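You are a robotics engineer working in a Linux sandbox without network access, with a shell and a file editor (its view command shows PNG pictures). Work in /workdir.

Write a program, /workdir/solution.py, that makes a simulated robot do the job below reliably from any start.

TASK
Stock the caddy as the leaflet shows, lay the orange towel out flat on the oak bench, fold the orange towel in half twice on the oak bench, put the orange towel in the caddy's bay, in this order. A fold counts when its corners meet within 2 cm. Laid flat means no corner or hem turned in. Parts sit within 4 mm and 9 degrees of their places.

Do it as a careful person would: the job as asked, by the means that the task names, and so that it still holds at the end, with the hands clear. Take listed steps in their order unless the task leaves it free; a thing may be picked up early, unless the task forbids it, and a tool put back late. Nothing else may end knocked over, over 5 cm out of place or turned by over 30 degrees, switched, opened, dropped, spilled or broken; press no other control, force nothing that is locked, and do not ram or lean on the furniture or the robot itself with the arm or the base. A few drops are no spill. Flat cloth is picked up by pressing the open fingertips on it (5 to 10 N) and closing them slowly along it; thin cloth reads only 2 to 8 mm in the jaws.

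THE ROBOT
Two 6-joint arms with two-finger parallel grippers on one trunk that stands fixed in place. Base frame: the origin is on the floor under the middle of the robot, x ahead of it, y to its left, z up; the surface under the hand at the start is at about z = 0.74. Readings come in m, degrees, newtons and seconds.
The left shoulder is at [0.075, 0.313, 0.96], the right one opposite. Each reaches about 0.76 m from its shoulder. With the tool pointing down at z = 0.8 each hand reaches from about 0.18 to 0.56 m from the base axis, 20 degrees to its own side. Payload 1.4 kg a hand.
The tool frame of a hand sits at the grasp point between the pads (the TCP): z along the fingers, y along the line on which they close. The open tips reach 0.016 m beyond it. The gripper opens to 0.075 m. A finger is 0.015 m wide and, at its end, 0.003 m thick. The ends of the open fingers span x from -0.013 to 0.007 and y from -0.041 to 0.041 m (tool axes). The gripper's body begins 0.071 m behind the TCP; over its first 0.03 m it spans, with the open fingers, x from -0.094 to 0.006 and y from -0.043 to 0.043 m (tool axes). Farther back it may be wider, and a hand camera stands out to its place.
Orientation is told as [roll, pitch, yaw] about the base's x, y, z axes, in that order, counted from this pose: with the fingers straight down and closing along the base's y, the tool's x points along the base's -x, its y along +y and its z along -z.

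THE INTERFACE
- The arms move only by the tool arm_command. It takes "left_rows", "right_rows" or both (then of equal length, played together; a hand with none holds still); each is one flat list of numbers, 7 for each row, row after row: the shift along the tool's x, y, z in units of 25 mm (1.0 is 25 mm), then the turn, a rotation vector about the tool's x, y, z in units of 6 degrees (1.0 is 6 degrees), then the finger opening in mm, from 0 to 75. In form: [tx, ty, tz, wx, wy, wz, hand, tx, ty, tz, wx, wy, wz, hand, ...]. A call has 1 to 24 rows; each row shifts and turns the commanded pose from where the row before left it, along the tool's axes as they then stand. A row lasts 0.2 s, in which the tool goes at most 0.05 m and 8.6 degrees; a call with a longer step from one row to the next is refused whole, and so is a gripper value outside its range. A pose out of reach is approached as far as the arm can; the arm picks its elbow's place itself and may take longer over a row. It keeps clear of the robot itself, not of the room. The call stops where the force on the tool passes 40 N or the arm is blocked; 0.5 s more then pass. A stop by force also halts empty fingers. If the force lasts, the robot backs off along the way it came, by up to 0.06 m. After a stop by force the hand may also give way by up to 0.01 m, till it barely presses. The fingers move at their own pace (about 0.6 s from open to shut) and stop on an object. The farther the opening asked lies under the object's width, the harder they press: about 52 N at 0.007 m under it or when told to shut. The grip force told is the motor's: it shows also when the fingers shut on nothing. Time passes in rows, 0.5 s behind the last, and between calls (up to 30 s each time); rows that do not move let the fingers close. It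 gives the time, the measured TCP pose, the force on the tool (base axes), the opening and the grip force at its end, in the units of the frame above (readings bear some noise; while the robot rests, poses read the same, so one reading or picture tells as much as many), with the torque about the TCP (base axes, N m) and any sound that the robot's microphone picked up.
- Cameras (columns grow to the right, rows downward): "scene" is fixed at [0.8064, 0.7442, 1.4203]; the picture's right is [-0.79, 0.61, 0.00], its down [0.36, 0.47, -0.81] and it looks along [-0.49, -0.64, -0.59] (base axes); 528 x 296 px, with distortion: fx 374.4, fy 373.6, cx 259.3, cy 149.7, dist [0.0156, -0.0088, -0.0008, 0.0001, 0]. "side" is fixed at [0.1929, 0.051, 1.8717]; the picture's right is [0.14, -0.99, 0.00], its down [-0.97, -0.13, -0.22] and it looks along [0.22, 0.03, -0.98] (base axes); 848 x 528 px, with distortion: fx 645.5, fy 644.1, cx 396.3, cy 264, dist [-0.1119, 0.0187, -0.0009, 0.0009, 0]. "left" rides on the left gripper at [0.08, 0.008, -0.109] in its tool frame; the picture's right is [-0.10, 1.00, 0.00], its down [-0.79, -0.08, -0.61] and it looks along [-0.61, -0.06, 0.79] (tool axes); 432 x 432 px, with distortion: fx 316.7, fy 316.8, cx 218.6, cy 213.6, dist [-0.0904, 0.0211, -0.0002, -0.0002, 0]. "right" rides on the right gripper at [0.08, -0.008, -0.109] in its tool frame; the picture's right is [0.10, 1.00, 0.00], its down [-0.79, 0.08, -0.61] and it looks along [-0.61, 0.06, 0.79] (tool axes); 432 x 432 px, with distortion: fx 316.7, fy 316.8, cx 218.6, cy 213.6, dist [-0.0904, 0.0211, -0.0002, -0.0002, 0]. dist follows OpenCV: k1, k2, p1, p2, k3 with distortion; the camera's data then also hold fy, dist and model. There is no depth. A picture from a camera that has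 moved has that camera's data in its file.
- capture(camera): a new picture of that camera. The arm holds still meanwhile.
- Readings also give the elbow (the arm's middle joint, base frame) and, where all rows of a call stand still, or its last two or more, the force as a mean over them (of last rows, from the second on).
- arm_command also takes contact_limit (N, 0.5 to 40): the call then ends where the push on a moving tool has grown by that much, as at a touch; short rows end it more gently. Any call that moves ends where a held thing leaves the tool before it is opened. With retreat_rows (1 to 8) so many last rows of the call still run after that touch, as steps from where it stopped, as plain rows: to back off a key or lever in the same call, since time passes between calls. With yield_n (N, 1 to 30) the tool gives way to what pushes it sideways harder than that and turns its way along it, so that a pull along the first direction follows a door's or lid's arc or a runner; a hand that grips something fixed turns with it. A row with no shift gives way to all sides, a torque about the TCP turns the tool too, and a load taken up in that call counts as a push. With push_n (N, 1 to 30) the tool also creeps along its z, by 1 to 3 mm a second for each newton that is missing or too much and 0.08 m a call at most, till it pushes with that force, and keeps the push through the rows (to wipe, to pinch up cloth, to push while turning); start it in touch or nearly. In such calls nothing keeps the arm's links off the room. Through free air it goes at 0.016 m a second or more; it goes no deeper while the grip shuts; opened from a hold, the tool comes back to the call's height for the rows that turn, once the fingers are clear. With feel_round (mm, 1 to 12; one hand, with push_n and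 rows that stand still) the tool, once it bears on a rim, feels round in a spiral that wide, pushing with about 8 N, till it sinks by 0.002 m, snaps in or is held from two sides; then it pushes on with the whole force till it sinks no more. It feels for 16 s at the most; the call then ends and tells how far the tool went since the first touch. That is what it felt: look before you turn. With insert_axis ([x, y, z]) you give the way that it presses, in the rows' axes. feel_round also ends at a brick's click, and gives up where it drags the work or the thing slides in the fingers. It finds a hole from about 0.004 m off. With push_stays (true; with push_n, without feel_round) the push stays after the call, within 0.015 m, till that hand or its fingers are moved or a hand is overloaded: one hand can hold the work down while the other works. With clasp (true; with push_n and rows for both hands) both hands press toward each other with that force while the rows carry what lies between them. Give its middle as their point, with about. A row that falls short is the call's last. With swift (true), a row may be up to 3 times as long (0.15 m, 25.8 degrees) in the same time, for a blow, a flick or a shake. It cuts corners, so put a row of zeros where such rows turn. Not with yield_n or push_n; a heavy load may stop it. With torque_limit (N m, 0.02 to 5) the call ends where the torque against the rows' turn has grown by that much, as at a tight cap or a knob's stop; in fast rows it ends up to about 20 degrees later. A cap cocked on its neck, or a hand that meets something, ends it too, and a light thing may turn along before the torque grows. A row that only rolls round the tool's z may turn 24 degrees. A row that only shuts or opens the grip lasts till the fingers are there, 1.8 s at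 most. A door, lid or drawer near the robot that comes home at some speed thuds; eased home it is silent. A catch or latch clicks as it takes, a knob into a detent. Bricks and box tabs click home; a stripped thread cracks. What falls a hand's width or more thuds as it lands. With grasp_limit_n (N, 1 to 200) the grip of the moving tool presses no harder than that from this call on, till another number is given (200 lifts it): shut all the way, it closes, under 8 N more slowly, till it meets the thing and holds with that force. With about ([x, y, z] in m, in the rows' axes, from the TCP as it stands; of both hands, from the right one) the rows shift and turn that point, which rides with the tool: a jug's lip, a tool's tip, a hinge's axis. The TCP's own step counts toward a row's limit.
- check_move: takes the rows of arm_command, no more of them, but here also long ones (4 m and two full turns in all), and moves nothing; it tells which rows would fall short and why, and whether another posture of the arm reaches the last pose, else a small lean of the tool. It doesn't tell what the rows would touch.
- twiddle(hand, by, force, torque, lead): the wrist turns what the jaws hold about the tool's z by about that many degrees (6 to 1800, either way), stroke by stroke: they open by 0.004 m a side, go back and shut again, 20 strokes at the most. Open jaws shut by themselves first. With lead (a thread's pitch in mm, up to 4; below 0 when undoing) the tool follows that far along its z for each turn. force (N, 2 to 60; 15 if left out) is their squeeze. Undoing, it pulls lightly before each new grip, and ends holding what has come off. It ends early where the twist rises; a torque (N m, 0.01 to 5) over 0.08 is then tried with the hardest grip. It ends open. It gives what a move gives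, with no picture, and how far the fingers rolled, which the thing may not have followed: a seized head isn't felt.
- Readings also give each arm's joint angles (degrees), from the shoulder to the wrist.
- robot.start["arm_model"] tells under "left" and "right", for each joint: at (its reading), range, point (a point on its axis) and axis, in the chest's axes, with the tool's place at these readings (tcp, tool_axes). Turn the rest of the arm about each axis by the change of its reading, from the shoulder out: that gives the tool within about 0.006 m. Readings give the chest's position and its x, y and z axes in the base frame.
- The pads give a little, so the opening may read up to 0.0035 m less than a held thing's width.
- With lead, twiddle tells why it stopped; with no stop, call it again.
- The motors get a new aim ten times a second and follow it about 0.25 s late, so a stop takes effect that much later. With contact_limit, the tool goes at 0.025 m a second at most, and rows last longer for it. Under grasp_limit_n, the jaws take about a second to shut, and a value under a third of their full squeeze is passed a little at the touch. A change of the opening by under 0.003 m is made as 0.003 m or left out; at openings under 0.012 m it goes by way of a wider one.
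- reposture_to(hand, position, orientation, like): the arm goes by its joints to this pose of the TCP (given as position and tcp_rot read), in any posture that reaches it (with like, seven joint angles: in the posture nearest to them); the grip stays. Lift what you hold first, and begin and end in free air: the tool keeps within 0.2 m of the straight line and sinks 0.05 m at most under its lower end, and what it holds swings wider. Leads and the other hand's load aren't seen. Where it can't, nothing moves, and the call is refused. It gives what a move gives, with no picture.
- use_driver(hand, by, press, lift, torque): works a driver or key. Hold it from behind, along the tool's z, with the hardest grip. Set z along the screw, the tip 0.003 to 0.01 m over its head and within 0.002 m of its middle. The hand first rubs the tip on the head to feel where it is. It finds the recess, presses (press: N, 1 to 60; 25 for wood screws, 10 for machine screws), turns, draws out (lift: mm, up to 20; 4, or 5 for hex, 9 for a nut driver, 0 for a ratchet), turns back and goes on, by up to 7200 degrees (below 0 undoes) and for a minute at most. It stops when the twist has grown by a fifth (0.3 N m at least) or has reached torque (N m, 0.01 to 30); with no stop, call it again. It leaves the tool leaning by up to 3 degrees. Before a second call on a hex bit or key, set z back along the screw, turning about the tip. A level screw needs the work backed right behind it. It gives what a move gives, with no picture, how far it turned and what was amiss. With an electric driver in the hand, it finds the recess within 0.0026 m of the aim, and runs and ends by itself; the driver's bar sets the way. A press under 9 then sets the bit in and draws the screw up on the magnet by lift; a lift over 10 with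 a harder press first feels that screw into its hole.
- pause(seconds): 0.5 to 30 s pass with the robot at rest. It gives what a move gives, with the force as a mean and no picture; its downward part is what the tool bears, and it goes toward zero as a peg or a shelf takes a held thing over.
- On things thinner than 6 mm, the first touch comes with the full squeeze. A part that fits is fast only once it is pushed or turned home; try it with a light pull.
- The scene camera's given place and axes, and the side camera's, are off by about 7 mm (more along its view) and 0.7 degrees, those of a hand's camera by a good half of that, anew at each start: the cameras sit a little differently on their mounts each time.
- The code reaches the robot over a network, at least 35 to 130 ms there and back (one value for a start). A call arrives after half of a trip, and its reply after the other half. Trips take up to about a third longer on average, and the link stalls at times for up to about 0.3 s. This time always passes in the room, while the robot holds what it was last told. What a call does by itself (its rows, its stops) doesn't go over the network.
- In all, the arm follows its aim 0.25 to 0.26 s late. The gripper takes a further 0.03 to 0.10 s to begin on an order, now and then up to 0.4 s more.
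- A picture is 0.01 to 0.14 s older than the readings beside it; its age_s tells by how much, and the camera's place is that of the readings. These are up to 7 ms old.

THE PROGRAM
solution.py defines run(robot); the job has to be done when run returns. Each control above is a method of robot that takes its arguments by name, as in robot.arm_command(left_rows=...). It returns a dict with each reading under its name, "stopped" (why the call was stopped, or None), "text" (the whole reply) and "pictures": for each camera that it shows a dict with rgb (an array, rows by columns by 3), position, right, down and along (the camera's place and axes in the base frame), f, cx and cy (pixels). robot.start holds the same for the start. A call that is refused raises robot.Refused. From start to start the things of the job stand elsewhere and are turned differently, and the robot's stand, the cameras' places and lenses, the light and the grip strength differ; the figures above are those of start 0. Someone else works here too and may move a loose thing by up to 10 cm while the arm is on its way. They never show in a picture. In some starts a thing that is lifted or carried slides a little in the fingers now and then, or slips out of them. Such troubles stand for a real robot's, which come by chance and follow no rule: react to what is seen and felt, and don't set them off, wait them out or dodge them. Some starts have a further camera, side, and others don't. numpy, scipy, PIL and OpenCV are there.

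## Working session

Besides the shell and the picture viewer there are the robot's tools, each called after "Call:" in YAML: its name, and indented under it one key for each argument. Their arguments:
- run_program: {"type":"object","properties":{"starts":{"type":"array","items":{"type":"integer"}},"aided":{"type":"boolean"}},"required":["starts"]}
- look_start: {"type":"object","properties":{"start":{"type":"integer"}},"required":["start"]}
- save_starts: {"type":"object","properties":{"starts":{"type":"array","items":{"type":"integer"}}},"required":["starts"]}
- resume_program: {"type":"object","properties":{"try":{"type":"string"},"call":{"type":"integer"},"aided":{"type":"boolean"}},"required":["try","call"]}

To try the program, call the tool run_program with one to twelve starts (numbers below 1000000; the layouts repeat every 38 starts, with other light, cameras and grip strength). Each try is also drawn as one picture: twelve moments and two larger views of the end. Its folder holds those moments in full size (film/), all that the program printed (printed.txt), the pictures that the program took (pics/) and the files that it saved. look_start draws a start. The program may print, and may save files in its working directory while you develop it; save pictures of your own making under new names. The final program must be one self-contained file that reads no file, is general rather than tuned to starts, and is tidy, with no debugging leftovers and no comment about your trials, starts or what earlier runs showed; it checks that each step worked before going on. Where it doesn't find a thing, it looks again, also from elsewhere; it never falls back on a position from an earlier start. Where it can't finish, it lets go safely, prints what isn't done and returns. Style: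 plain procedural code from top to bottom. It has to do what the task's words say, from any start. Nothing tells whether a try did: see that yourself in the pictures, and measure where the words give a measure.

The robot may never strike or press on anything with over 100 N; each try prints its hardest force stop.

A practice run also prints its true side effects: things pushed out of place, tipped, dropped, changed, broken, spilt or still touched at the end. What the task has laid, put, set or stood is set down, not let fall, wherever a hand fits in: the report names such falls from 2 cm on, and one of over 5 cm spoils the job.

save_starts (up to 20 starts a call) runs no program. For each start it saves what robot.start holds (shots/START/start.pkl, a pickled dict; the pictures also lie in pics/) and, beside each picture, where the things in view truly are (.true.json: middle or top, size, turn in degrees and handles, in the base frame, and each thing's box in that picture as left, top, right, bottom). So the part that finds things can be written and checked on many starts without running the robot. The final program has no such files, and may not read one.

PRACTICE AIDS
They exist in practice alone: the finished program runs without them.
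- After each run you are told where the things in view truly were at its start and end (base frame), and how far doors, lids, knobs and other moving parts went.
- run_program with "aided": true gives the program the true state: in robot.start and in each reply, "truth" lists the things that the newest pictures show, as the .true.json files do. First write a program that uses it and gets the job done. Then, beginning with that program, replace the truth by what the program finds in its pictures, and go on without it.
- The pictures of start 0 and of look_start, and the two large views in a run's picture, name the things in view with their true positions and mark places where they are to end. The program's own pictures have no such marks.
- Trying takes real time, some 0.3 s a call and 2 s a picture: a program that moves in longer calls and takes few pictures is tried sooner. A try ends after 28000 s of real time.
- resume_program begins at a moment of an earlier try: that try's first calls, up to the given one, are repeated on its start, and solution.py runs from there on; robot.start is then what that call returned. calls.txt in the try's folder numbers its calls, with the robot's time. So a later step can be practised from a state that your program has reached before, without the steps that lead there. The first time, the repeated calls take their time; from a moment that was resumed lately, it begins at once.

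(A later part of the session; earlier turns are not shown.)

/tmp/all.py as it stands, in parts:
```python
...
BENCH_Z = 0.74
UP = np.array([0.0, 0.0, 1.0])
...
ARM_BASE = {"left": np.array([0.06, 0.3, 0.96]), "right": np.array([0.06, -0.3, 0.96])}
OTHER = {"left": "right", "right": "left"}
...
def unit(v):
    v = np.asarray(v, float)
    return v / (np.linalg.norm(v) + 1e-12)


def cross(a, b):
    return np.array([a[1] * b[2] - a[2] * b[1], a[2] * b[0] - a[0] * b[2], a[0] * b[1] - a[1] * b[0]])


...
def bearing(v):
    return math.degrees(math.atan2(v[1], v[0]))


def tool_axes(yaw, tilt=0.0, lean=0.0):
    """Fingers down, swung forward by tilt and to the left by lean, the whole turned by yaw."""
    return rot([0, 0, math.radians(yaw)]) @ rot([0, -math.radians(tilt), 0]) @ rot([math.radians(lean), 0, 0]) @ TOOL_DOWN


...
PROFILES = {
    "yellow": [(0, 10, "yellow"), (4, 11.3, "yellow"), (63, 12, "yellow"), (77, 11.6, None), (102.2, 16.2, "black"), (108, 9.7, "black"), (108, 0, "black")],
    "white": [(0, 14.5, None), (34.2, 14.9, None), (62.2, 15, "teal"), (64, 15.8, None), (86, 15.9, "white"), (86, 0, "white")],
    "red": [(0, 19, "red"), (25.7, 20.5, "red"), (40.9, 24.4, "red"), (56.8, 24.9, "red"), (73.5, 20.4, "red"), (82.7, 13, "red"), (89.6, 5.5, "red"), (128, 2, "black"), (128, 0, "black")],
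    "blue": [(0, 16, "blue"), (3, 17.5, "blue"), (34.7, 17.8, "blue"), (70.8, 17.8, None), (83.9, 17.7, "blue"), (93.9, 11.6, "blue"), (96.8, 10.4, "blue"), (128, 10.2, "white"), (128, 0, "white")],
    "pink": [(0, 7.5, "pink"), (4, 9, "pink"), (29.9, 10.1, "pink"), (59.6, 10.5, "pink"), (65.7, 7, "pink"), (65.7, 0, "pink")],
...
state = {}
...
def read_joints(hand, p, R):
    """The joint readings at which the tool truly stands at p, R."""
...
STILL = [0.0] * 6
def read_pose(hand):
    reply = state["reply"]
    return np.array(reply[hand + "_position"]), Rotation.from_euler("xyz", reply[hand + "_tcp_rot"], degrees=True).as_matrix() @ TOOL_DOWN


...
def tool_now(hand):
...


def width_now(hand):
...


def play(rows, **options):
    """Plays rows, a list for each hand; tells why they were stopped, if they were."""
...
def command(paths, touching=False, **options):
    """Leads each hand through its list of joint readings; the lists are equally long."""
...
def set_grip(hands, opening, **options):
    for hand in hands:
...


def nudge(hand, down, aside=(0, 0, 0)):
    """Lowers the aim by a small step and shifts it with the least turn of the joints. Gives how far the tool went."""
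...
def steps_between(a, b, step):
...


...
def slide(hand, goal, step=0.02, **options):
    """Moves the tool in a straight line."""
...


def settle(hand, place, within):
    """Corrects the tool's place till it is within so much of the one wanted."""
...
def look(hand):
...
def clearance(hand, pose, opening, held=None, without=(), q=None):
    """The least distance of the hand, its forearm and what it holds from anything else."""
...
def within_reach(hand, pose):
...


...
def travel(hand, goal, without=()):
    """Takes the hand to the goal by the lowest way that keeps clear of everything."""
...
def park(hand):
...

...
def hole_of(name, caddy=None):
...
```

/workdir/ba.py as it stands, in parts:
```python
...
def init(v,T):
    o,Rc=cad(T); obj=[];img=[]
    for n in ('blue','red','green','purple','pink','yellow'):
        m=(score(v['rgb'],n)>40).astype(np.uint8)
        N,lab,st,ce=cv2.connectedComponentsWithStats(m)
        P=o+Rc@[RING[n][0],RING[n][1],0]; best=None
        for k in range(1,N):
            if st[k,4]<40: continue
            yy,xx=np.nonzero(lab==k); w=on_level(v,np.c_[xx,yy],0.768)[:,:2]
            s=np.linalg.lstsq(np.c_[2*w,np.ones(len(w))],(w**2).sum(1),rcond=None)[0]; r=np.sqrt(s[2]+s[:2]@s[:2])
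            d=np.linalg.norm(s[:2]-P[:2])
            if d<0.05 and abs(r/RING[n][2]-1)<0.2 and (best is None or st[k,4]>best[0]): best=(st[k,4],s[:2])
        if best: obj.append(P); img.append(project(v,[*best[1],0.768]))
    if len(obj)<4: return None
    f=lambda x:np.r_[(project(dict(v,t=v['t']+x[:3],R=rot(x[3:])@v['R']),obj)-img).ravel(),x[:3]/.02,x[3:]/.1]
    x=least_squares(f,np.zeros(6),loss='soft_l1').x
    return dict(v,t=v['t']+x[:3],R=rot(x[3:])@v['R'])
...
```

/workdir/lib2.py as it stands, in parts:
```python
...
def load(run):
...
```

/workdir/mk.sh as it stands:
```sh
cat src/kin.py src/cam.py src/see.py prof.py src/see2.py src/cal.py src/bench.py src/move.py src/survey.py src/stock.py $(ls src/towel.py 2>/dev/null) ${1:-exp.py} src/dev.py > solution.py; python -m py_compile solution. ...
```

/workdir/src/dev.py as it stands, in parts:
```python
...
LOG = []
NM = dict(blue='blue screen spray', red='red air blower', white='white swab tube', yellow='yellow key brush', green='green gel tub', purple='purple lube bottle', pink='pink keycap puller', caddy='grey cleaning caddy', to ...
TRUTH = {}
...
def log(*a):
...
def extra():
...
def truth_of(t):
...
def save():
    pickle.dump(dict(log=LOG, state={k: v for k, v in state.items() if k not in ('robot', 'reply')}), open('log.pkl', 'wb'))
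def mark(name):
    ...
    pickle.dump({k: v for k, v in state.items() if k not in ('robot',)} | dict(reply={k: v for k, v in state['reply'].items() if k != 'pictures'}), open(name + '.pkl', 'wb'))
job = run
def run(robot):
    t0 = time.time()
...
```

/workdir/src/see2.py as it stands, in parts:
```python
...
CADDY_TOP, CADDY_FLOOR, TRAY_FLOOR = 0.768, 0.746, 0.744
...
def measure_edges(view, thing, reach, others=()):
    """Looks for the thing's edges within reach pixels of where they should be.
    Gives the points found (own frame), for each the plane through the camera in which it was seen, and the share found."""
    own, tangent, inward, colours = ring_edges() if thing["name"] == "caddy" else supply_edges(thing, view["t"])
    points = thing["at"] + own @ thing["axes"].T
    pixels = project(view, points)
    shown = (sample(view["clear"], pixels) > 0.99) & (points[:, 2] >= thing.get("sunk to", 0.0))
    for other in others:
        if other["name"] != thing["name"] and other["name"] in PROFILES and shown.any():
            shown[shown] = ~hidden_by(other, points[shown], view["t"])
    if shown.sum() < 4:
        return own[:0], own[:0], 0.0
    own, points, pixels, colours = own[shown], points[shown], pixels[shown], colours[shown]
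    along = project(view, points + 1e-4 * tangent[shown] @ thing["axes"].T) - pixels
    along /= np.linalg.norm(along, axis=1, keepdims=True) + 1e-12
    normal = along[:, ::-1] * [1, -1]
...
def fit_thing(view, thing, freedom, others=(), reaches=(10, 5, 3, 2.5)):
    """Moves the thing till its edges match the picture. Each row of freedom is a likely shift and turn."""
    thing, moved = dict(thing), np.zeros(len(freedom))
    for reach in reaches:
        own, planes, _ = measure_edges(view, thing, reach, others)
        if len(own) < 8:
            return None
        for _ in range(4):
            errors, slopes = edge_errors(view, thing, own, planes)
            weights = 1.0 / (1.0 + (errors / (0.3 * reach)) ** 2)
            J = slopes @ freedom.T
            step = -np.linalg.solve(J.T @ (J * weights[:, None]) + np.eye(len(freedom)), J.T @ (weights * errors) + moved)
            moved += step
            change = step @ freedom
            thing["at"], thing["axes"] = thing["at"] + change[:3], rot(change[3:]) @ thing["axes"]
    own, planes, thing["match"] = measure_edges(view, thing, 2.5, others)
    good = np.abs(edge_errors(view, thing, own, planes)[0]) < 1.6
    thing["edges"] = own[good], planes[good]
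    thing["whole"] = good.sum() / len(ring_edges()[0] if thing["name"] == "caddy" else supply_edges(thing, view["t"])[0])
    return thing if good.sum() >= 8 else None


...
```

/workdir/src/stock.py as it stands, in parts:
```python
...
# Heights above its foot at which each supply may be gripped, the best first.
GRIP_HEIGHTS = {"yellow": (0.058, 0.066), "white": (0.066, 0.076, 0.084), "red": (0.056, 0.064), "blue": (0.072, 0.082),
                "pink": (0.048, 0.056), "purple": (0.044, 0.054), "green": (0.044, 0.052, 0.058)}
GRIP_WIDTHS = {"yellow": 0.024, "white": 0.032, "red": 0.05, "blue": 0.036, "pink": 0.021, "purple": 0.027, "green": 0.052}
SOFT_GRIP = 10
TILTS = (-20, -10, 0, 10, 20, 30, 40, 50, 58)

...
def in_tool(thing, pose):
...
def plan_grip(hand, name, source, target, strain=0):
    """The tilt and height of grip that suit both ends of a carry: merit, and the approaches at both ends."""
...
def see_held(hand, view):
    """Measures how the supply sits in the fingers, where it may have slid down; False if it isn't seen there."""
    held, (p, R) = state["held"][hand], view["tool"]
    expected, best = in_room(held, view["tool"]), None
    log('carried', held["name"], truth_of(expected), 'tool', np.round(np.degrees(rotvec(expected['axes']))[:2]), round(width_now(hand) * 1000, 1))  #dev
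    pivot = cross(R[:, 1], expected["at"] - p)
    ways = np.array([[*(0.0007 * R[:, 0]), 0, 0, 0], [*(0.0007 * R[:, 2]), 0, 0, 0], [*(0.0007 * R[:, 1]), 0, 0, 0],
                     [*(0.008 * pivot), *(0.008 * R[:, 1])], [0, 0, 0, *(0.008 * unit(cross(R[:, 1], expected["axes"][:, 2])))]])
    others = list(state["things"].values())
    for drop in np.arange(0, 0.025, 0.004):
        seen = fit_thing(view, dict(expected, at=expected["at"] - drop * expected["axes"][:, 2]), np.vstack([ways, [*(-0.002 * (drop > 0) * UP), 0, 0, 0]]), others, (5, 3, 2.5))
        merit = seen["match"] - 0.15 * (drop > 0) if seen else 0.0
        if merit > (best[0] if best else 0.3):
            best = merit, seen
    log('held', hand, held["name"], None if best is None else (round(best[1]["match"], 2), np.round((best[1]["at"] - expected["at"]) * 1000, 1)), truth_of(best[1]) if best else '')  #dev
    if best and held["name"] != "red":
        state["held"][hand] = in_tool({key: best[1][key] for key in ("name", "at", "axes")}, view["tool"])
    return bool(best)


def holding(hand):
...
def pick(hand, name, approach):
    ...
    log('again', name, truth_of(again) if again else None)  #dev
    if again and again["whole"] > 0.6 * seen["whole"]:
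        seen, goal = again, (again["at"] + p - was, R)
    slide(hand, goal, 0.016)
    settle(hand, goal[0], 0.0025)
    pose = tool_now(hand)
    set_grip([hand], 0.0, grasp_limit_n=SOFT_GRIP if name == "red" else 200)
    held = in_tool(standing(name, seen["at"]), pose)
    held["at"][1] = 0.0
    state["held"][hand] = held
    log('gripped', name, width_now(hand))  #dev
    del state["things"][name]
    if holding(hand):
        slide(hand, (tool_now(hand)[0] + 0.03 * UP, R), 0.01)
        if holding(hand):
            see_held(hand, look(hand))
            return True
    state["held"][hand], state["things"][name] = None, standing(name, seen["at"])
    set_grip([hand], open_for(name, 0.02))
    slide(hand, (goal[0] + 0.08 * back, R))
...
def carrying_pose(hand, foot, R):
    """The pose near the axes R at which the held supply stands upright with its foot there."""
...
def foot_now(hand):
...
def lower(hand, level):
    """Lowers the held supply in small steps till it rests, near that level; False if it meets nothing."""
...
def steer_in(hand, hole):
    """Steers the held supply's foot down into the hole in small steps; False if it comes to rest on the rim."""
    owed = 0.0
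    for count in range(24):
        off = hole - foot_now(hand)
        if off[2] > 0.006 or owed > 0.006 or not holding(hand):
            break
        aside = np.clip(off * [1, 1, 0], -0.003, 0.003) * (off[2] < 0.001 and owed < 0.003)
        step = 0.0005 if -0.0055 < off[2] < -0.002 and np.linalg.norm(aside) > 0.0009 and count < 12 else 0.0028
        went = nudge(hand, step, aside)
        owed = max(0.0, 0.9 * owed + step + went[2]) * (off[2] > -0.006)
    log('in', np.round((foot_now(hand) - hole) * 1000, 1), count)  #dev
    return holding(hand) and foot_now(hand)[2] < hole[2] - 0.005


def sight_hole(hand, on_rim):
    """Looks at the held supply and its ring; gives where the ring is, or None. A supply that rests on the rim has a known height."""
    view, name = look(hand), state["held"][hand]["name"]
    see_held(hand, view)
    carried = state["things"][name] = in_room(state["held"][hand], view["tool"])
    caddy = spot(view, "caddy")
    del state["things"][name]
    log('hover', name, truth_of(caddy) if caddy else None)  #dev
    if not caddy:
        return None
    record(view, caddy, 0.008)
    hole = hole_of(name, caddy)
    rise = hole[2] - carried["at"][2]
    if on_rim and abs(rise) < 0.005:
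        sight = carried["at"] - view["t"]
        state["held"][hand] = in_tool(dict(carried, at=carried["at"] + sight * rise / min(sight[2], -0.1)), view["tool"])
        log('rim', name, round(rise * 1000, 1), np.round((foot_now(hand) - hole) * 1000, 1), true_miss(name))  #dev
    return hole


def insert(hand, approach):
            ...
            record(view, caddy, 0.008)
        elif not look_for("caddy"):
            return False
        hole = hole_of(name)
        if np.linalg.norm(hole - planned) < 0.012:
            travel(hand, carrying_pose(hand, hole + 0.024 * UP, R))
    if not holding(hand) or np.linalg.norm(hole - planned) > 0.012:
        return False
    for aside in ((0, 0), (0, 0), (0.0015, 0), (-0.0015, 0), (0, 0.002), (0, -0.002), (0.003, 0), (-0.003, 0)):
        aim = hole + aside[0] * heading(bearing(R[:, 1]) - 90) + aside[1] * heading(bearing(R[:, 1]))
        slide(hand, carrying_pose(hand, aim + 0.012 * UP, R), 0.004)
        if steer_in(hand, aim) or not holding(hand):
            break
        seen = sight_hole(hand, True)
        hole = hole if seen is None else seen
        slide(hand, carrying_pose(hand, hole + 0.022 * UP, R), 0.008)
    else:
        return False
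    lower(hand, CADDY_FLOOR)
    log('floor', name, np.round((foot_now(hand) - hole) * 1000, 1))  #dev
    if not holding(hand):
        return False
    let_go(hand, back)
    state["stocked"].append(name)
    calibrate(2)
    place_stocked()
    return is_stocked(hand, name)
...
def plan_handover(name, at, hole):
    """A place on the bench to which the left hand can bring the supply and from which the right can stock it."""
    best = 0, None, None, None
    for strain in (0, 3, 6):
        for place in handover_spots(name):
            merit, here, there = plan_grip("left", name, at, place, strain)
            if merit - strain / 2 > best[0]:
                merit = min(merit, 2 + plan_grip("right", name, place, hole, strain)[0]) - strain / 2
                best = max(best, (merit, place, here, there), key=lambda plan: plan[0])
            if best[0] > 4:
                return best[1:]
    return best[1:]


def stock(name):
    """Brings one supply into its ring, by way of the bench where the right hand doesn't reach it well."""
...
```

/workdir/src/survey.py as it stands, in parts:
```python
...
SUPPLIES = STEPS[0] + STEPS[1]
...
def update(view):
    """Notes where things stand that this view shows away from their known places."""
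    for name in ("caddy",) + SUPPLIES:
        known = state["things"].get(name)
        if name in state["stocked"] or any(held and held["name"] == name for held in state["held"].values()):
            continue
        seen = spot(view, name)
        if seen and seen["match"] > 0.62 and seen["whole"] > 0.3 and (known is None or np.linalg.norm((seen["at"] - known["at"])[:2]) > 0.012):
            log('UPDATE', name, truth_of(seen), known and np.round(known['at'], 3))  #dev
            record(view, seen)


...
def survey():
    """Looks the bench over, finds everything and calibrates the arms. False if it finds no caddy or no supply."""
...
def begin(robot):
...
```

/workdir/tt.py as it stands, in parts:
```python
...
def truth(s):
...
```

View /workdir/v/a.png

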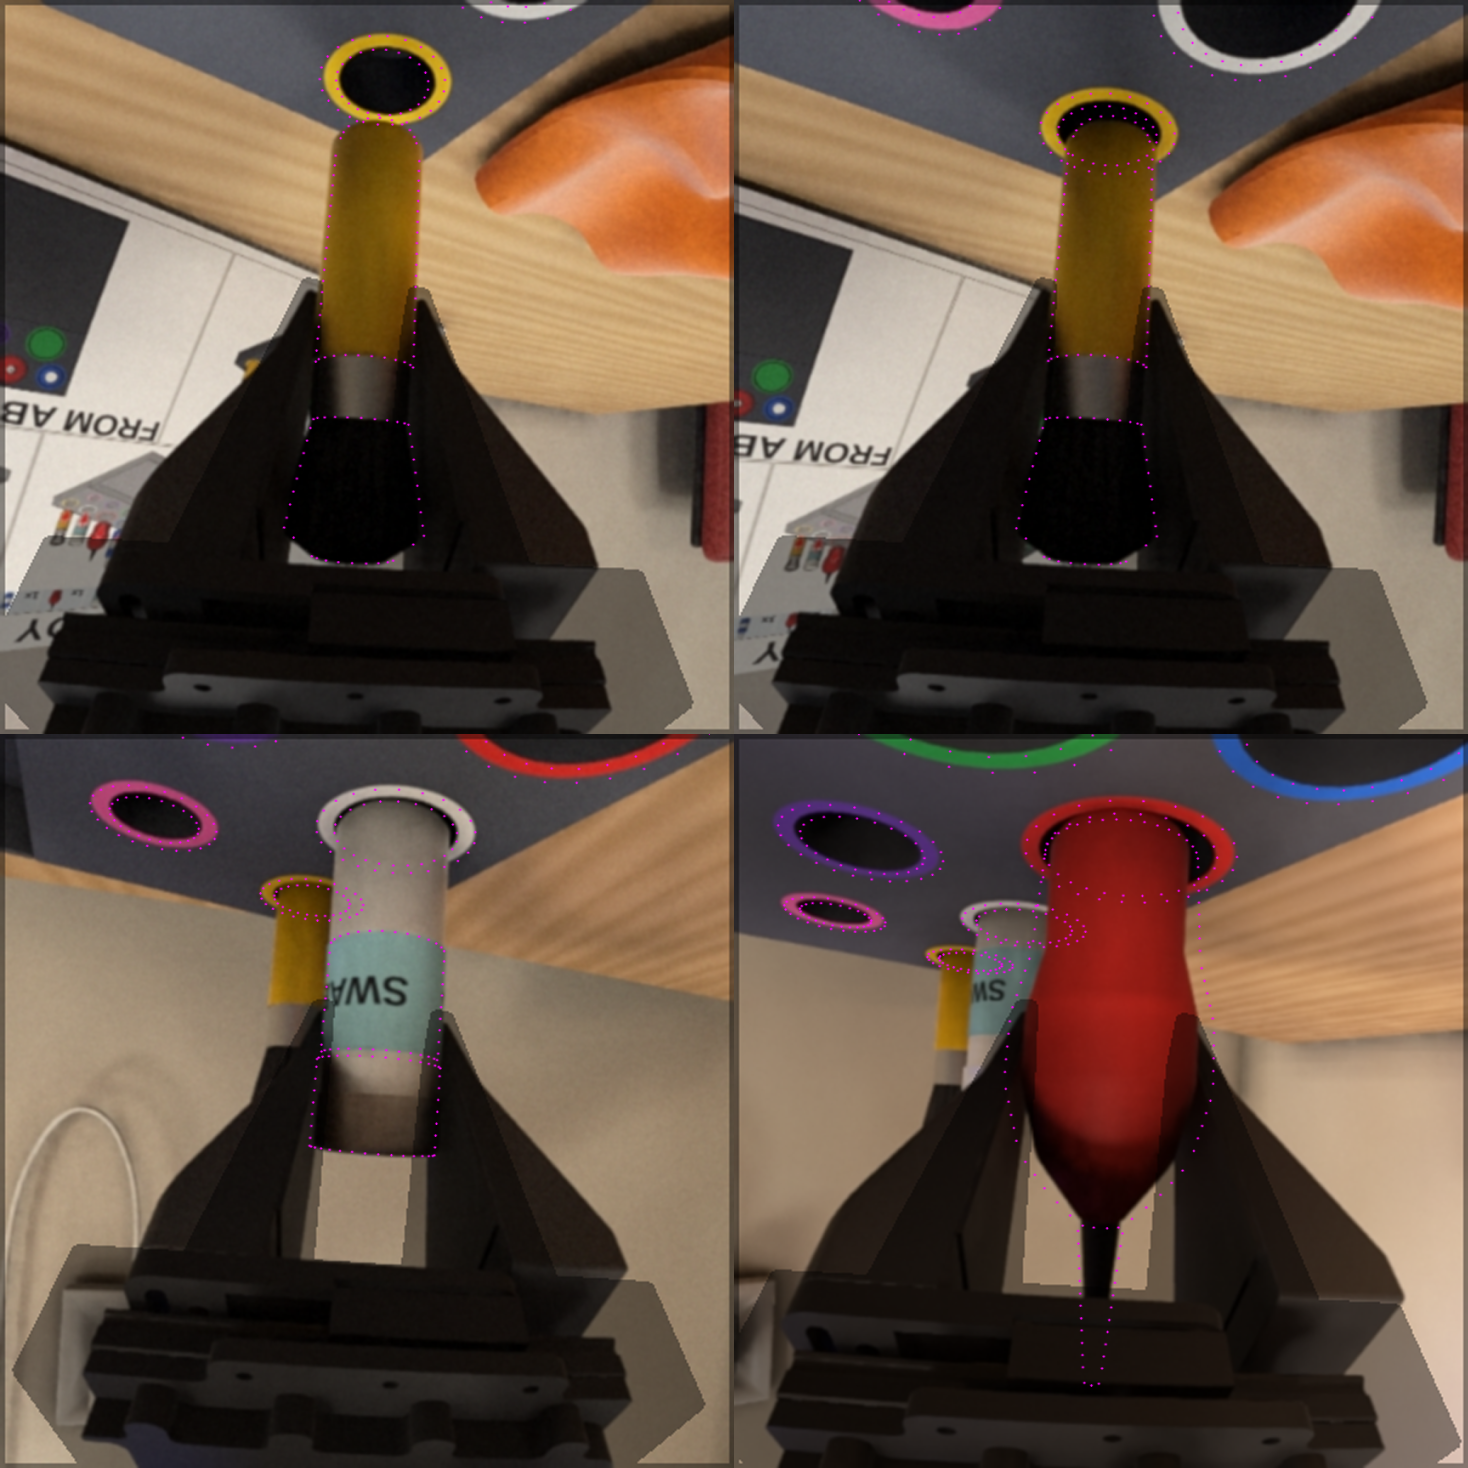

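```bash
cd /workdir && python - <<'E'
s=open('src/stock.py').read()
s=s.replace("SOFT_GRIP = 10","SOFT_GRIP = 25")
a=s.index("    for aside in ((0, 0), (0, 0), (0.0015"); b=s.index("    lower(hand, CADDY_FLOOR)")
s=s[:a]+'''    for _ in range(4):
        slide(hand, carrying_pose(hand, hole + 0.012 * UP, R), 0.004)
        if steer_in(hand, hole) or not holding(hand):
            break
        seen = sight_hole(hand, True)
        hole = hole if seen is None else seen
        if np.linalg.norm((foot_now(hand) - hole)[:2]) < 0.005 and feel_in(hand, hole):
            break
        slide(hand, carrying_pose(hand, hole + 0.022 * UP, R), 0.008)
        seen = sight_hole(hand, False)
        hole = hole if seen is None else seen
    else:
        return False
'''+s[b:]
s=s.replace('''def sight_hole(hand, on_rim):''','''def feel_in(hand, hole):
    """Feels round on the rim with the held supply till it sinks into the hole."""
    play({hand: [STILL + [state["grip"][hand]]]}, push_n=4, feel_round=6, insert_axis=[float(x) for x in -state["aim"][hand][1][2]])
    log('feel', np.round((foot_now(hand) - hole) * 1000, 1), state['reply'][hand + '_contact_force'], state['reply']['stopped'], extra())  #dev
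    state["aim"][hand] = read_pose(hand)
    for k in range(3): nudge(hand, -0.002 * (k > 0))  #dev
    return holding(hand) and foot_now(hand)[2] < hole[2] - 0.005


def sight_hole(hand, on_rim):''')
s=s.replace("if off[2] > 0.006 or owed > 0.006 or not holding(hand):","if off[2] > 0.006 or owed > 0.0045 or not holding(hand):")
s=s.replace('''    if best and held["name"] != "red":
        state["held"][hand] = in_tool({key: best[1][key] for key in ("name", "at", "axes")}, view["tool"])''','''    if best:
        state["held"][hand] = in_tool(dict(held, at=best[1]["at"], axes=best[1]["axes"]), view["tool"])''')
s=s.replace('''    held["at"][1] = 0.0
''','''    held["at"][1] = 0.0
    if name == "red":
        held["shown to"] = 0.027
''')
s=s.replace('''    view, name = look(hand), state["held"][hand]["name"]
    see_held(hand, view)
''','''    view, name = look(hand), state["held"][hand]["name"]
    if not on_rim:
        see_held(hand, view)
''')
open('src/stock.py','w').write(s)
s=open('src/see2.py').read()
s=s.replace('''(points[:, 2] >= thing.get("sunk to", 0.0))
    for other''','''(points[:, 2] >= thing.get("sunk to", 0.0)) & (own[:, 2] < thing.get("shown to", 1.0))
    for other''')
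open('src/see2.py','w').write(s)
s=open('src/survey.py').read()
s=s.replace('''        if seen and seen["match"] > 0.62 and seen["whole"] > 0.3 and (known is None or np.linalg.norm((seen["at"] - known["at"])[:2]) > 0.012):''',
'''        if not seen or seen["match"] < 0.62 or seen["whole"] < 0.3:
            continue
        if known is None or np.linalg.norm((seen["at"] - known["at"])[:2]) > max(0.012, 0.12 * np.linalg.norm(seen["at"] - view["t"]) ** 2):''')
open('src/survey.py','w').write(s)
s=open('src/dev.py').read()
s=s.replace("l[:150]","l[:260]")
import tt
tab={i:tt.truth(i)['grey cleaning caddy']['centre'][:2] for i in range(38)}
s=s.replace('job = run\n','''LAYOUTS = %r
def layout():
    c = state['things']['caddy']['at'][:2]
    return min(LAYOUTS, key=lambda i: np.linalg.norm(c - LAYOUTS[i]))
def snap(tag, cams=('side', 'scene')):
    for c in cams:
        r = state['robot'].capture(camera=c)
        for t in r.get('truth') or []: TRUTH[t['name']] = t
        SNAPS.append((tag, c, cv2.imencode('.png', r['pictures'][c]['rgb'])[1]))
    T = TRUTH.get(NM['towel'])
    if T: log('TOWEL', tag, (np.array(T['own_corners']) * 1000).round().astype(int).tolist(), T['lies_open'], T['top_z'], {k: v for k, v in T.items() if k not in ('name', 'centre', 'corners', 'own_corners', 'lies_open', 'top_z', 'box')} or '')
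SNAPS = []
job = run
'''%tab)
s=s.replace("dict(log=LOG,","dict(log=LOG, snaps=SNAPS,")
open('src/dev.py','w').write(s)
E
cat > src/towel.py <<'E'


# ---------------------------------------------------------------- handling cloth
# A hold is where a hand's fingertips are and how it is turned: x, y, z, yaw, tilt.

TIP = np.array([0.005, 0.0, 0.016])
PINCH = 0.03


def hold_pose(hold):
    R = tool_axes(hold[3], hold[4])
    return hold[:3] - R @ TIP, R


def hold_now(hand):
    p, R = tool_now(hand)
    return np.array([*(p + R @ TIP), bearing(R[:, 1]) - 90, math.degrees(math.asin(-R[2, 0]))])


def above(hold, height):
    return hold + [0, 0, height, 0, 0]


def lead(ways, step=0.02, **options):
    """Leads the hands together through their lists of holds, which are equally long."""
    ways = {hand: [hold_now(hand)] + list(way) for hand, way in ways.items()}
    paths = {hand: [] for hand in ways}
    for k in range(len(next(iter(ways.values()))) - 1):
        count = max(steps_between(hold_pose(way[k]), hold_pose(way[k + 1]), step) for way in ways.values())
        for hand, way in ways.items():
            paths[hand] += [read_joints(hand, *hold_pose(hold)) for hold in np.linspace(way[k], way[k + 1], count + 1)[1:]]
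    return command(paths, **options)


def pinch(hand, hold, opening=PINCH, force=6):
    """Presses the open fingertips on the cloth and closes them slowly along it."""
    state["grip"][hand] = 1000 * opening
    travel(hand, hold_pose(above(hold, 0.04)), ("towel",))
    lead({hand: [above(hold, 0.012)]}, 0.008)
    settle(hand, hold_pose(above(hold, 0.008))[0], 0.002)
    down = [float(x) for x in -state["aim"][hand][1][2]]
    play({hand: [STILL + [1000 * opening]] * 4}, push_n=force, insert_axis=down)
    log('pressed', hand, np.round((hold_now(hand) - hold)[:3] * 1000, 1), state['reply'][hand + '_contact_force'], extra())  #dev
    stopped = play({hand: [STILL + [width] for width in np.linspace(1000 * opening, 0, int(opening / 0.004) + 1)[1:]]}, push_n=force, insert_axis=down)
    state["grip"][hand] = 0.0
    log('closed', hand, np.round((hold_now(hand) - hold)[:3] * 1000, 1), state['reply'][hand + '_contact_force'], width_now(hand), stopped, extra())  #dev
    state["aim"][hand] = read_pose(hand)
    for k in range(2): nudge(hand, -0.004 * k)  #dev
    lead({hand: [above(hold, 0.03)]}, 0.008)
    return width_now(hand) > 0.0012
E
cat > exp.py <<'E'


def best_hold(hand, point, yaw):
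    options = [np.array([*point, yaw + turn, tilt]) for tilt in (10, 20, 30, 38) for turn in (0, -12, 12, -25, 25)]
    def merit(h):
        return min(within_reach(hand, hold_pose(h)), 6) + 500 * min(0.02, clearance(hand, hold_pose(above(h, 0.02)), 0.03, None, ('towel',))) - 0.1 * abs(h[3] - yaw) - 0.05 * abs(h[4] - 25)
    h = max(options, key=merit); log('hold', hand, np.round(h, 3), round(merit(h), 1))
    return h


def towel_try():
    park('left'); park('right'); snap('start')
    c = np.array(TRUTH[NM['towel']]['own_corners']); c[:, 2] = BENCH_Z + 0.003
    along = unit(c[3] - c[2]); out = cross(along, UP); yaw = bearing(out)
    holds = {'left': best_hold('left', c[3] - 0.024 * along - 0.015 * out, yaw - 15), 'right': best_hold('right', c[2] + 0.024 * along - 0.015 * out, yaw + 15)}
    for hand in OTHER:
        log('PINCH', hand, pinch(hand, holds[hand]), width_now(hand)); look(hand)
    snap('pinched')
    y = float(np.clip((c[2][1] + c[3][1]) / 2, -0.05, 0.08)); x = max(0.25, state['front'] + 0.02)
    def pair(x, z, span, tilt=35):
        return {hand: np.array([x, y + s * span / 2, z, -s * 15, tilt]) for hand, s in (('left', 1), ('right', -1))}
    def go(pairs, step=0.02):
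        return lead({hand: [p[hand] for p in pairs] for hand in OTHER}, step)
    go([pair(x + 0.12, 0.93, 0.165), pair(x, 1.09, 0.165)]); snap('hung')
    span = 0.165
    for k in range(8):
        span += 0.012
        go([pair(x, 1.09, span)])
        got = np.linalg.norm((hold_now('left') - hold_now('right'))[:3])
        log('span', round(span, 3), round(got, 4), state['reply']['left_contact_force'], state['reply']['right_contact_force'], width_now('left'), width_now('right'))
        if span - got > 0.008: break
    span = got - 0.003
    snap('taut'); look('left'); look('right')
    go([pair(x + 0.08, 1.01, span), pair(x + 0.2, 0.9, span)]); snap('half')
    go([pair(x + 0.29, 0.79, span), pair(x + 0.33, 0.75, span)]); snap('down')
    for w in (0.01, 0.02, 0.03): set_grip(list(OTHER), w)
    go([pair(x + 0.33, 0.8, span)]); snap('open')
    park('left'); park('right'); snap('laid')


def run(robot):
    begin(robot)
    log('survey', survey(), {n: truth_of(t) for n, t in state['things'].items() if n in PROFILES or n == 'caddy'}, state.get('front'))
    if layout() in (2, 8, 21, 3, 12):
        return towel_try()
    for name in SUPPLIES:
        state['busy'] = name
        log('STOCK', name, stock(name))
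        if state['held']['left'] or state['held']['right']: break
    park('right'); park('left')
    mark('stocked')
E
sh mk.sh; python - <<'E'
import tt,numpy as np
tab={i:np.array(tt.truth(i)['grey cleaning caddy']['centre'][:2]) for i in range(38)}
for i in (2,8,21,3,12,9,16,35,36): print(i,sorted((round(float(np.linalg.norm(tab[i]-tab[j])),3),j) for j in tab if j!=i)[:1],end=' ')
E
grep -n "yellow" /workdir/runs/013_start4/log.txt | head -8 | cut -c1-200
```

```text
2 [(0.026, 10)] 8 [(0.016, 23)] 21 [(0.006, 15)] 3 [(0.035, 11)] 12 [(0.01, 32)] 9 [(0.011, 37)] 16 [(0.024, 31)] 35 [(0.065, 22)] 36 [(0.014, 26)] 31:47 #16 survey True {'caddy': 'err[-0.2 -1.8  0. ] tilt 0', 'yellow': 'err[2.3 2.5 0. ] tilt 0', 'white': 'err[0.4 2.2 0. ] tilt 0', 'red': 'err[0.6 2.2 0. ] tilt 0', 'blue': 'err[0.8 3.  0. ] tilt 
32:47 #16 plan left yellow -5.0 (58, 0.058, -3.3, 16.0, 0.0155)
33:47 #16 plan left yellow -5.0 (58, 0.058, -3.3, 16.0, 0.0155)
34:47 #16 plan left yellow -5.0 (58, 0.058, -3.3, 16.0, 0.0155)
35:47 #16 plan left yellow -5.0 (58, 0.058, -3.3, 16.0, 0.0155)
36:47 #16 plan left yellow -5.0 (58, 0.058, -3.3, 14.9, 0.0155)
37:47 #16 plan left yellow -3.5 (58, 0.058, -1.8, 16.0, 0.0155)
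38:47 #16 plan left yellow -3.5 (58, 0.058, -1.8, 16.0, 0.0155)
```

```bash
cd /workdir && grep "plan left yellow" runs/013_start4/log.txt | cut -c1-100 | uniq | tail -4; cat > t22.py <<'E'
exec(open('lib2.py').read())
D=load('013_start4'); e=D[16]; state['things']=dict(e['things']); state['unknowns']=dict(e['unknowns'])
print(state['unknowns']['left'].round(1)[:7], {n:t['at'].round(3) for n,t in state['things'].items() if n in('yellow','leaflet','blue')})
at=state['things']['yellow']['at']
for tilt in (50,58,66,74):
  for h in (0.058,0.066,0.08,0.09):
    r=[]
    for turn in (-30,-15,0,15):
        pose=at+UP*h,tool_axes(bearing(at-ARM_BASE['left'])+turn,tilt)
        r.append('%5.1f %4.0f'%(within_reach('left',pose),1000*clearance('left',pose,0.053,None,('yellow',))))
    print(tilt,h,' | '.join(r))
E
OMP_NUM_THREADS=1 python t22.py
```

```text
47 #16 plan left yellow -3.5 (58, 0.058, -1.8, 16.0, 0.0155)
47 #16 plan left yellow -3.5 (58, 0.058, -1.8, 15.1, 0.0155)
47 #16 plan left yellow 1.7 (58, 0.058, 3.4, 16.0, 0.0155)
47 #16 plan left yellow 1.7 (58, 0.058, 3.4, 15.4, 0.0155)
[ 0.1 -0.  -0.   0.5  0.   1.   0.2] {'leaflet': array([ 0.793, -0.056,  0.74 ]), 'yellow': array([0.765, 0.347, 0.74 ]), 'blue': array([0.578, 0.376, 0.744])}
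50 0.058 -23.2   18 | -23.2   -5 | -23.2    9 | -23.2   24
50 0.066 -23.2   18 | -23.2   -5 | -23.2    9 | -23.2   32
50 0.08 -23.2   18 | -23.2   -5 | -23.2    9 | -23.2   43
50 0.09 -23.2   18 | -23.2   -4 | -23.2    9 | -23.2   43
58 0.058 -23.2    6 |  -3.6   -4 |   2.7    3 |  -3.7    3
58 0.066 -23.2   14 |  -3.8   -4 |   2.6    9 |  -3.9   11
58 0.08 -23.2   18 |  -4.5   -4 |   2.1    9 |  -4.6   25
58 0.09 -23.2   18 |  -5.3   -4 |   1.5    9 |  -5.4   35
66 0.058  -1.4   -8 |  14.3  -16 |  18.3  -17 |  14.3  -16
66 0.066  -1.1   -3 |  14.5   -9 |  18.5   -9 |  14.5   -8
66 0.08  -1.0    9 |  14.7   -1 |  18.7    5 |  14.6    5
66 0.09  -1.2   18 |  14.6   -1 |  18.6   11 |  14.6   15
74 0.058  11.1  -24 |  23.2  -24 |  26.7  -24 |  23.2  -24
74 0.066  11.6  -16 |  23.7  -19 |  27.1  -23 |  23.6  -17
74 0.08  12.3   -2 |  24.3  -12 |  27.7  -13 |  24.2  -10
74 0.09  12.6    4 |  24.5   -3 |  28.0   -4 |  24.5   -2
```

```bash
cd /workdir && python - <<'E'
s=open('src/stock.py').read()
s=s.replace('"yellow": (0.058, 0.066)','"yellow": (0.058, 0.066, 0.073)').replace("40, 50, 58)","40, 50, 56, 61)")
s=s.replace("    best = 0, None, None, None\n","    best = -3, None, None, None\n")
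s=s.replace('''            if merit - strain / 2 > best[0]:
                merit = min(merit, 2 + plan_grip("right", name, place, hole, strain)[0]) - strain / 2
                best = max(best, (merit, place, here, there), key=lambda plan: plan[0])
''','''            if merit > max(0, best[0] + strain / 2):
                merit = min(merit, plan_grip("right", name, place, hole, strain)[0])
            if merit > max(0, best[0] + strain / 2):
                best = merit - strain / 2, place, here, there
''')
open('src/stock.py','w').write(s)
E
cat >> t22.py <<'E'
log=print; state['stocked']=[]
print(plan_handover('yellow',at,hole_of('yellow')-0.022*UP)[0])
E
OMP_NUM_THREADS=1 python t22.py | tail -4; sh mk.sh
```

```text
74 0.09  12.6    4 |  24.5   -3 |  28.0   -4 |  24.5   -2
plan left yellow 7.8 (61, 0.073, 11.7, 16.0, 0.022)
plan right yellow 14.9 (40, 0.058, 16.0, 16.0, 0.0106)
[ 0.34 -0.04  0.74]
```

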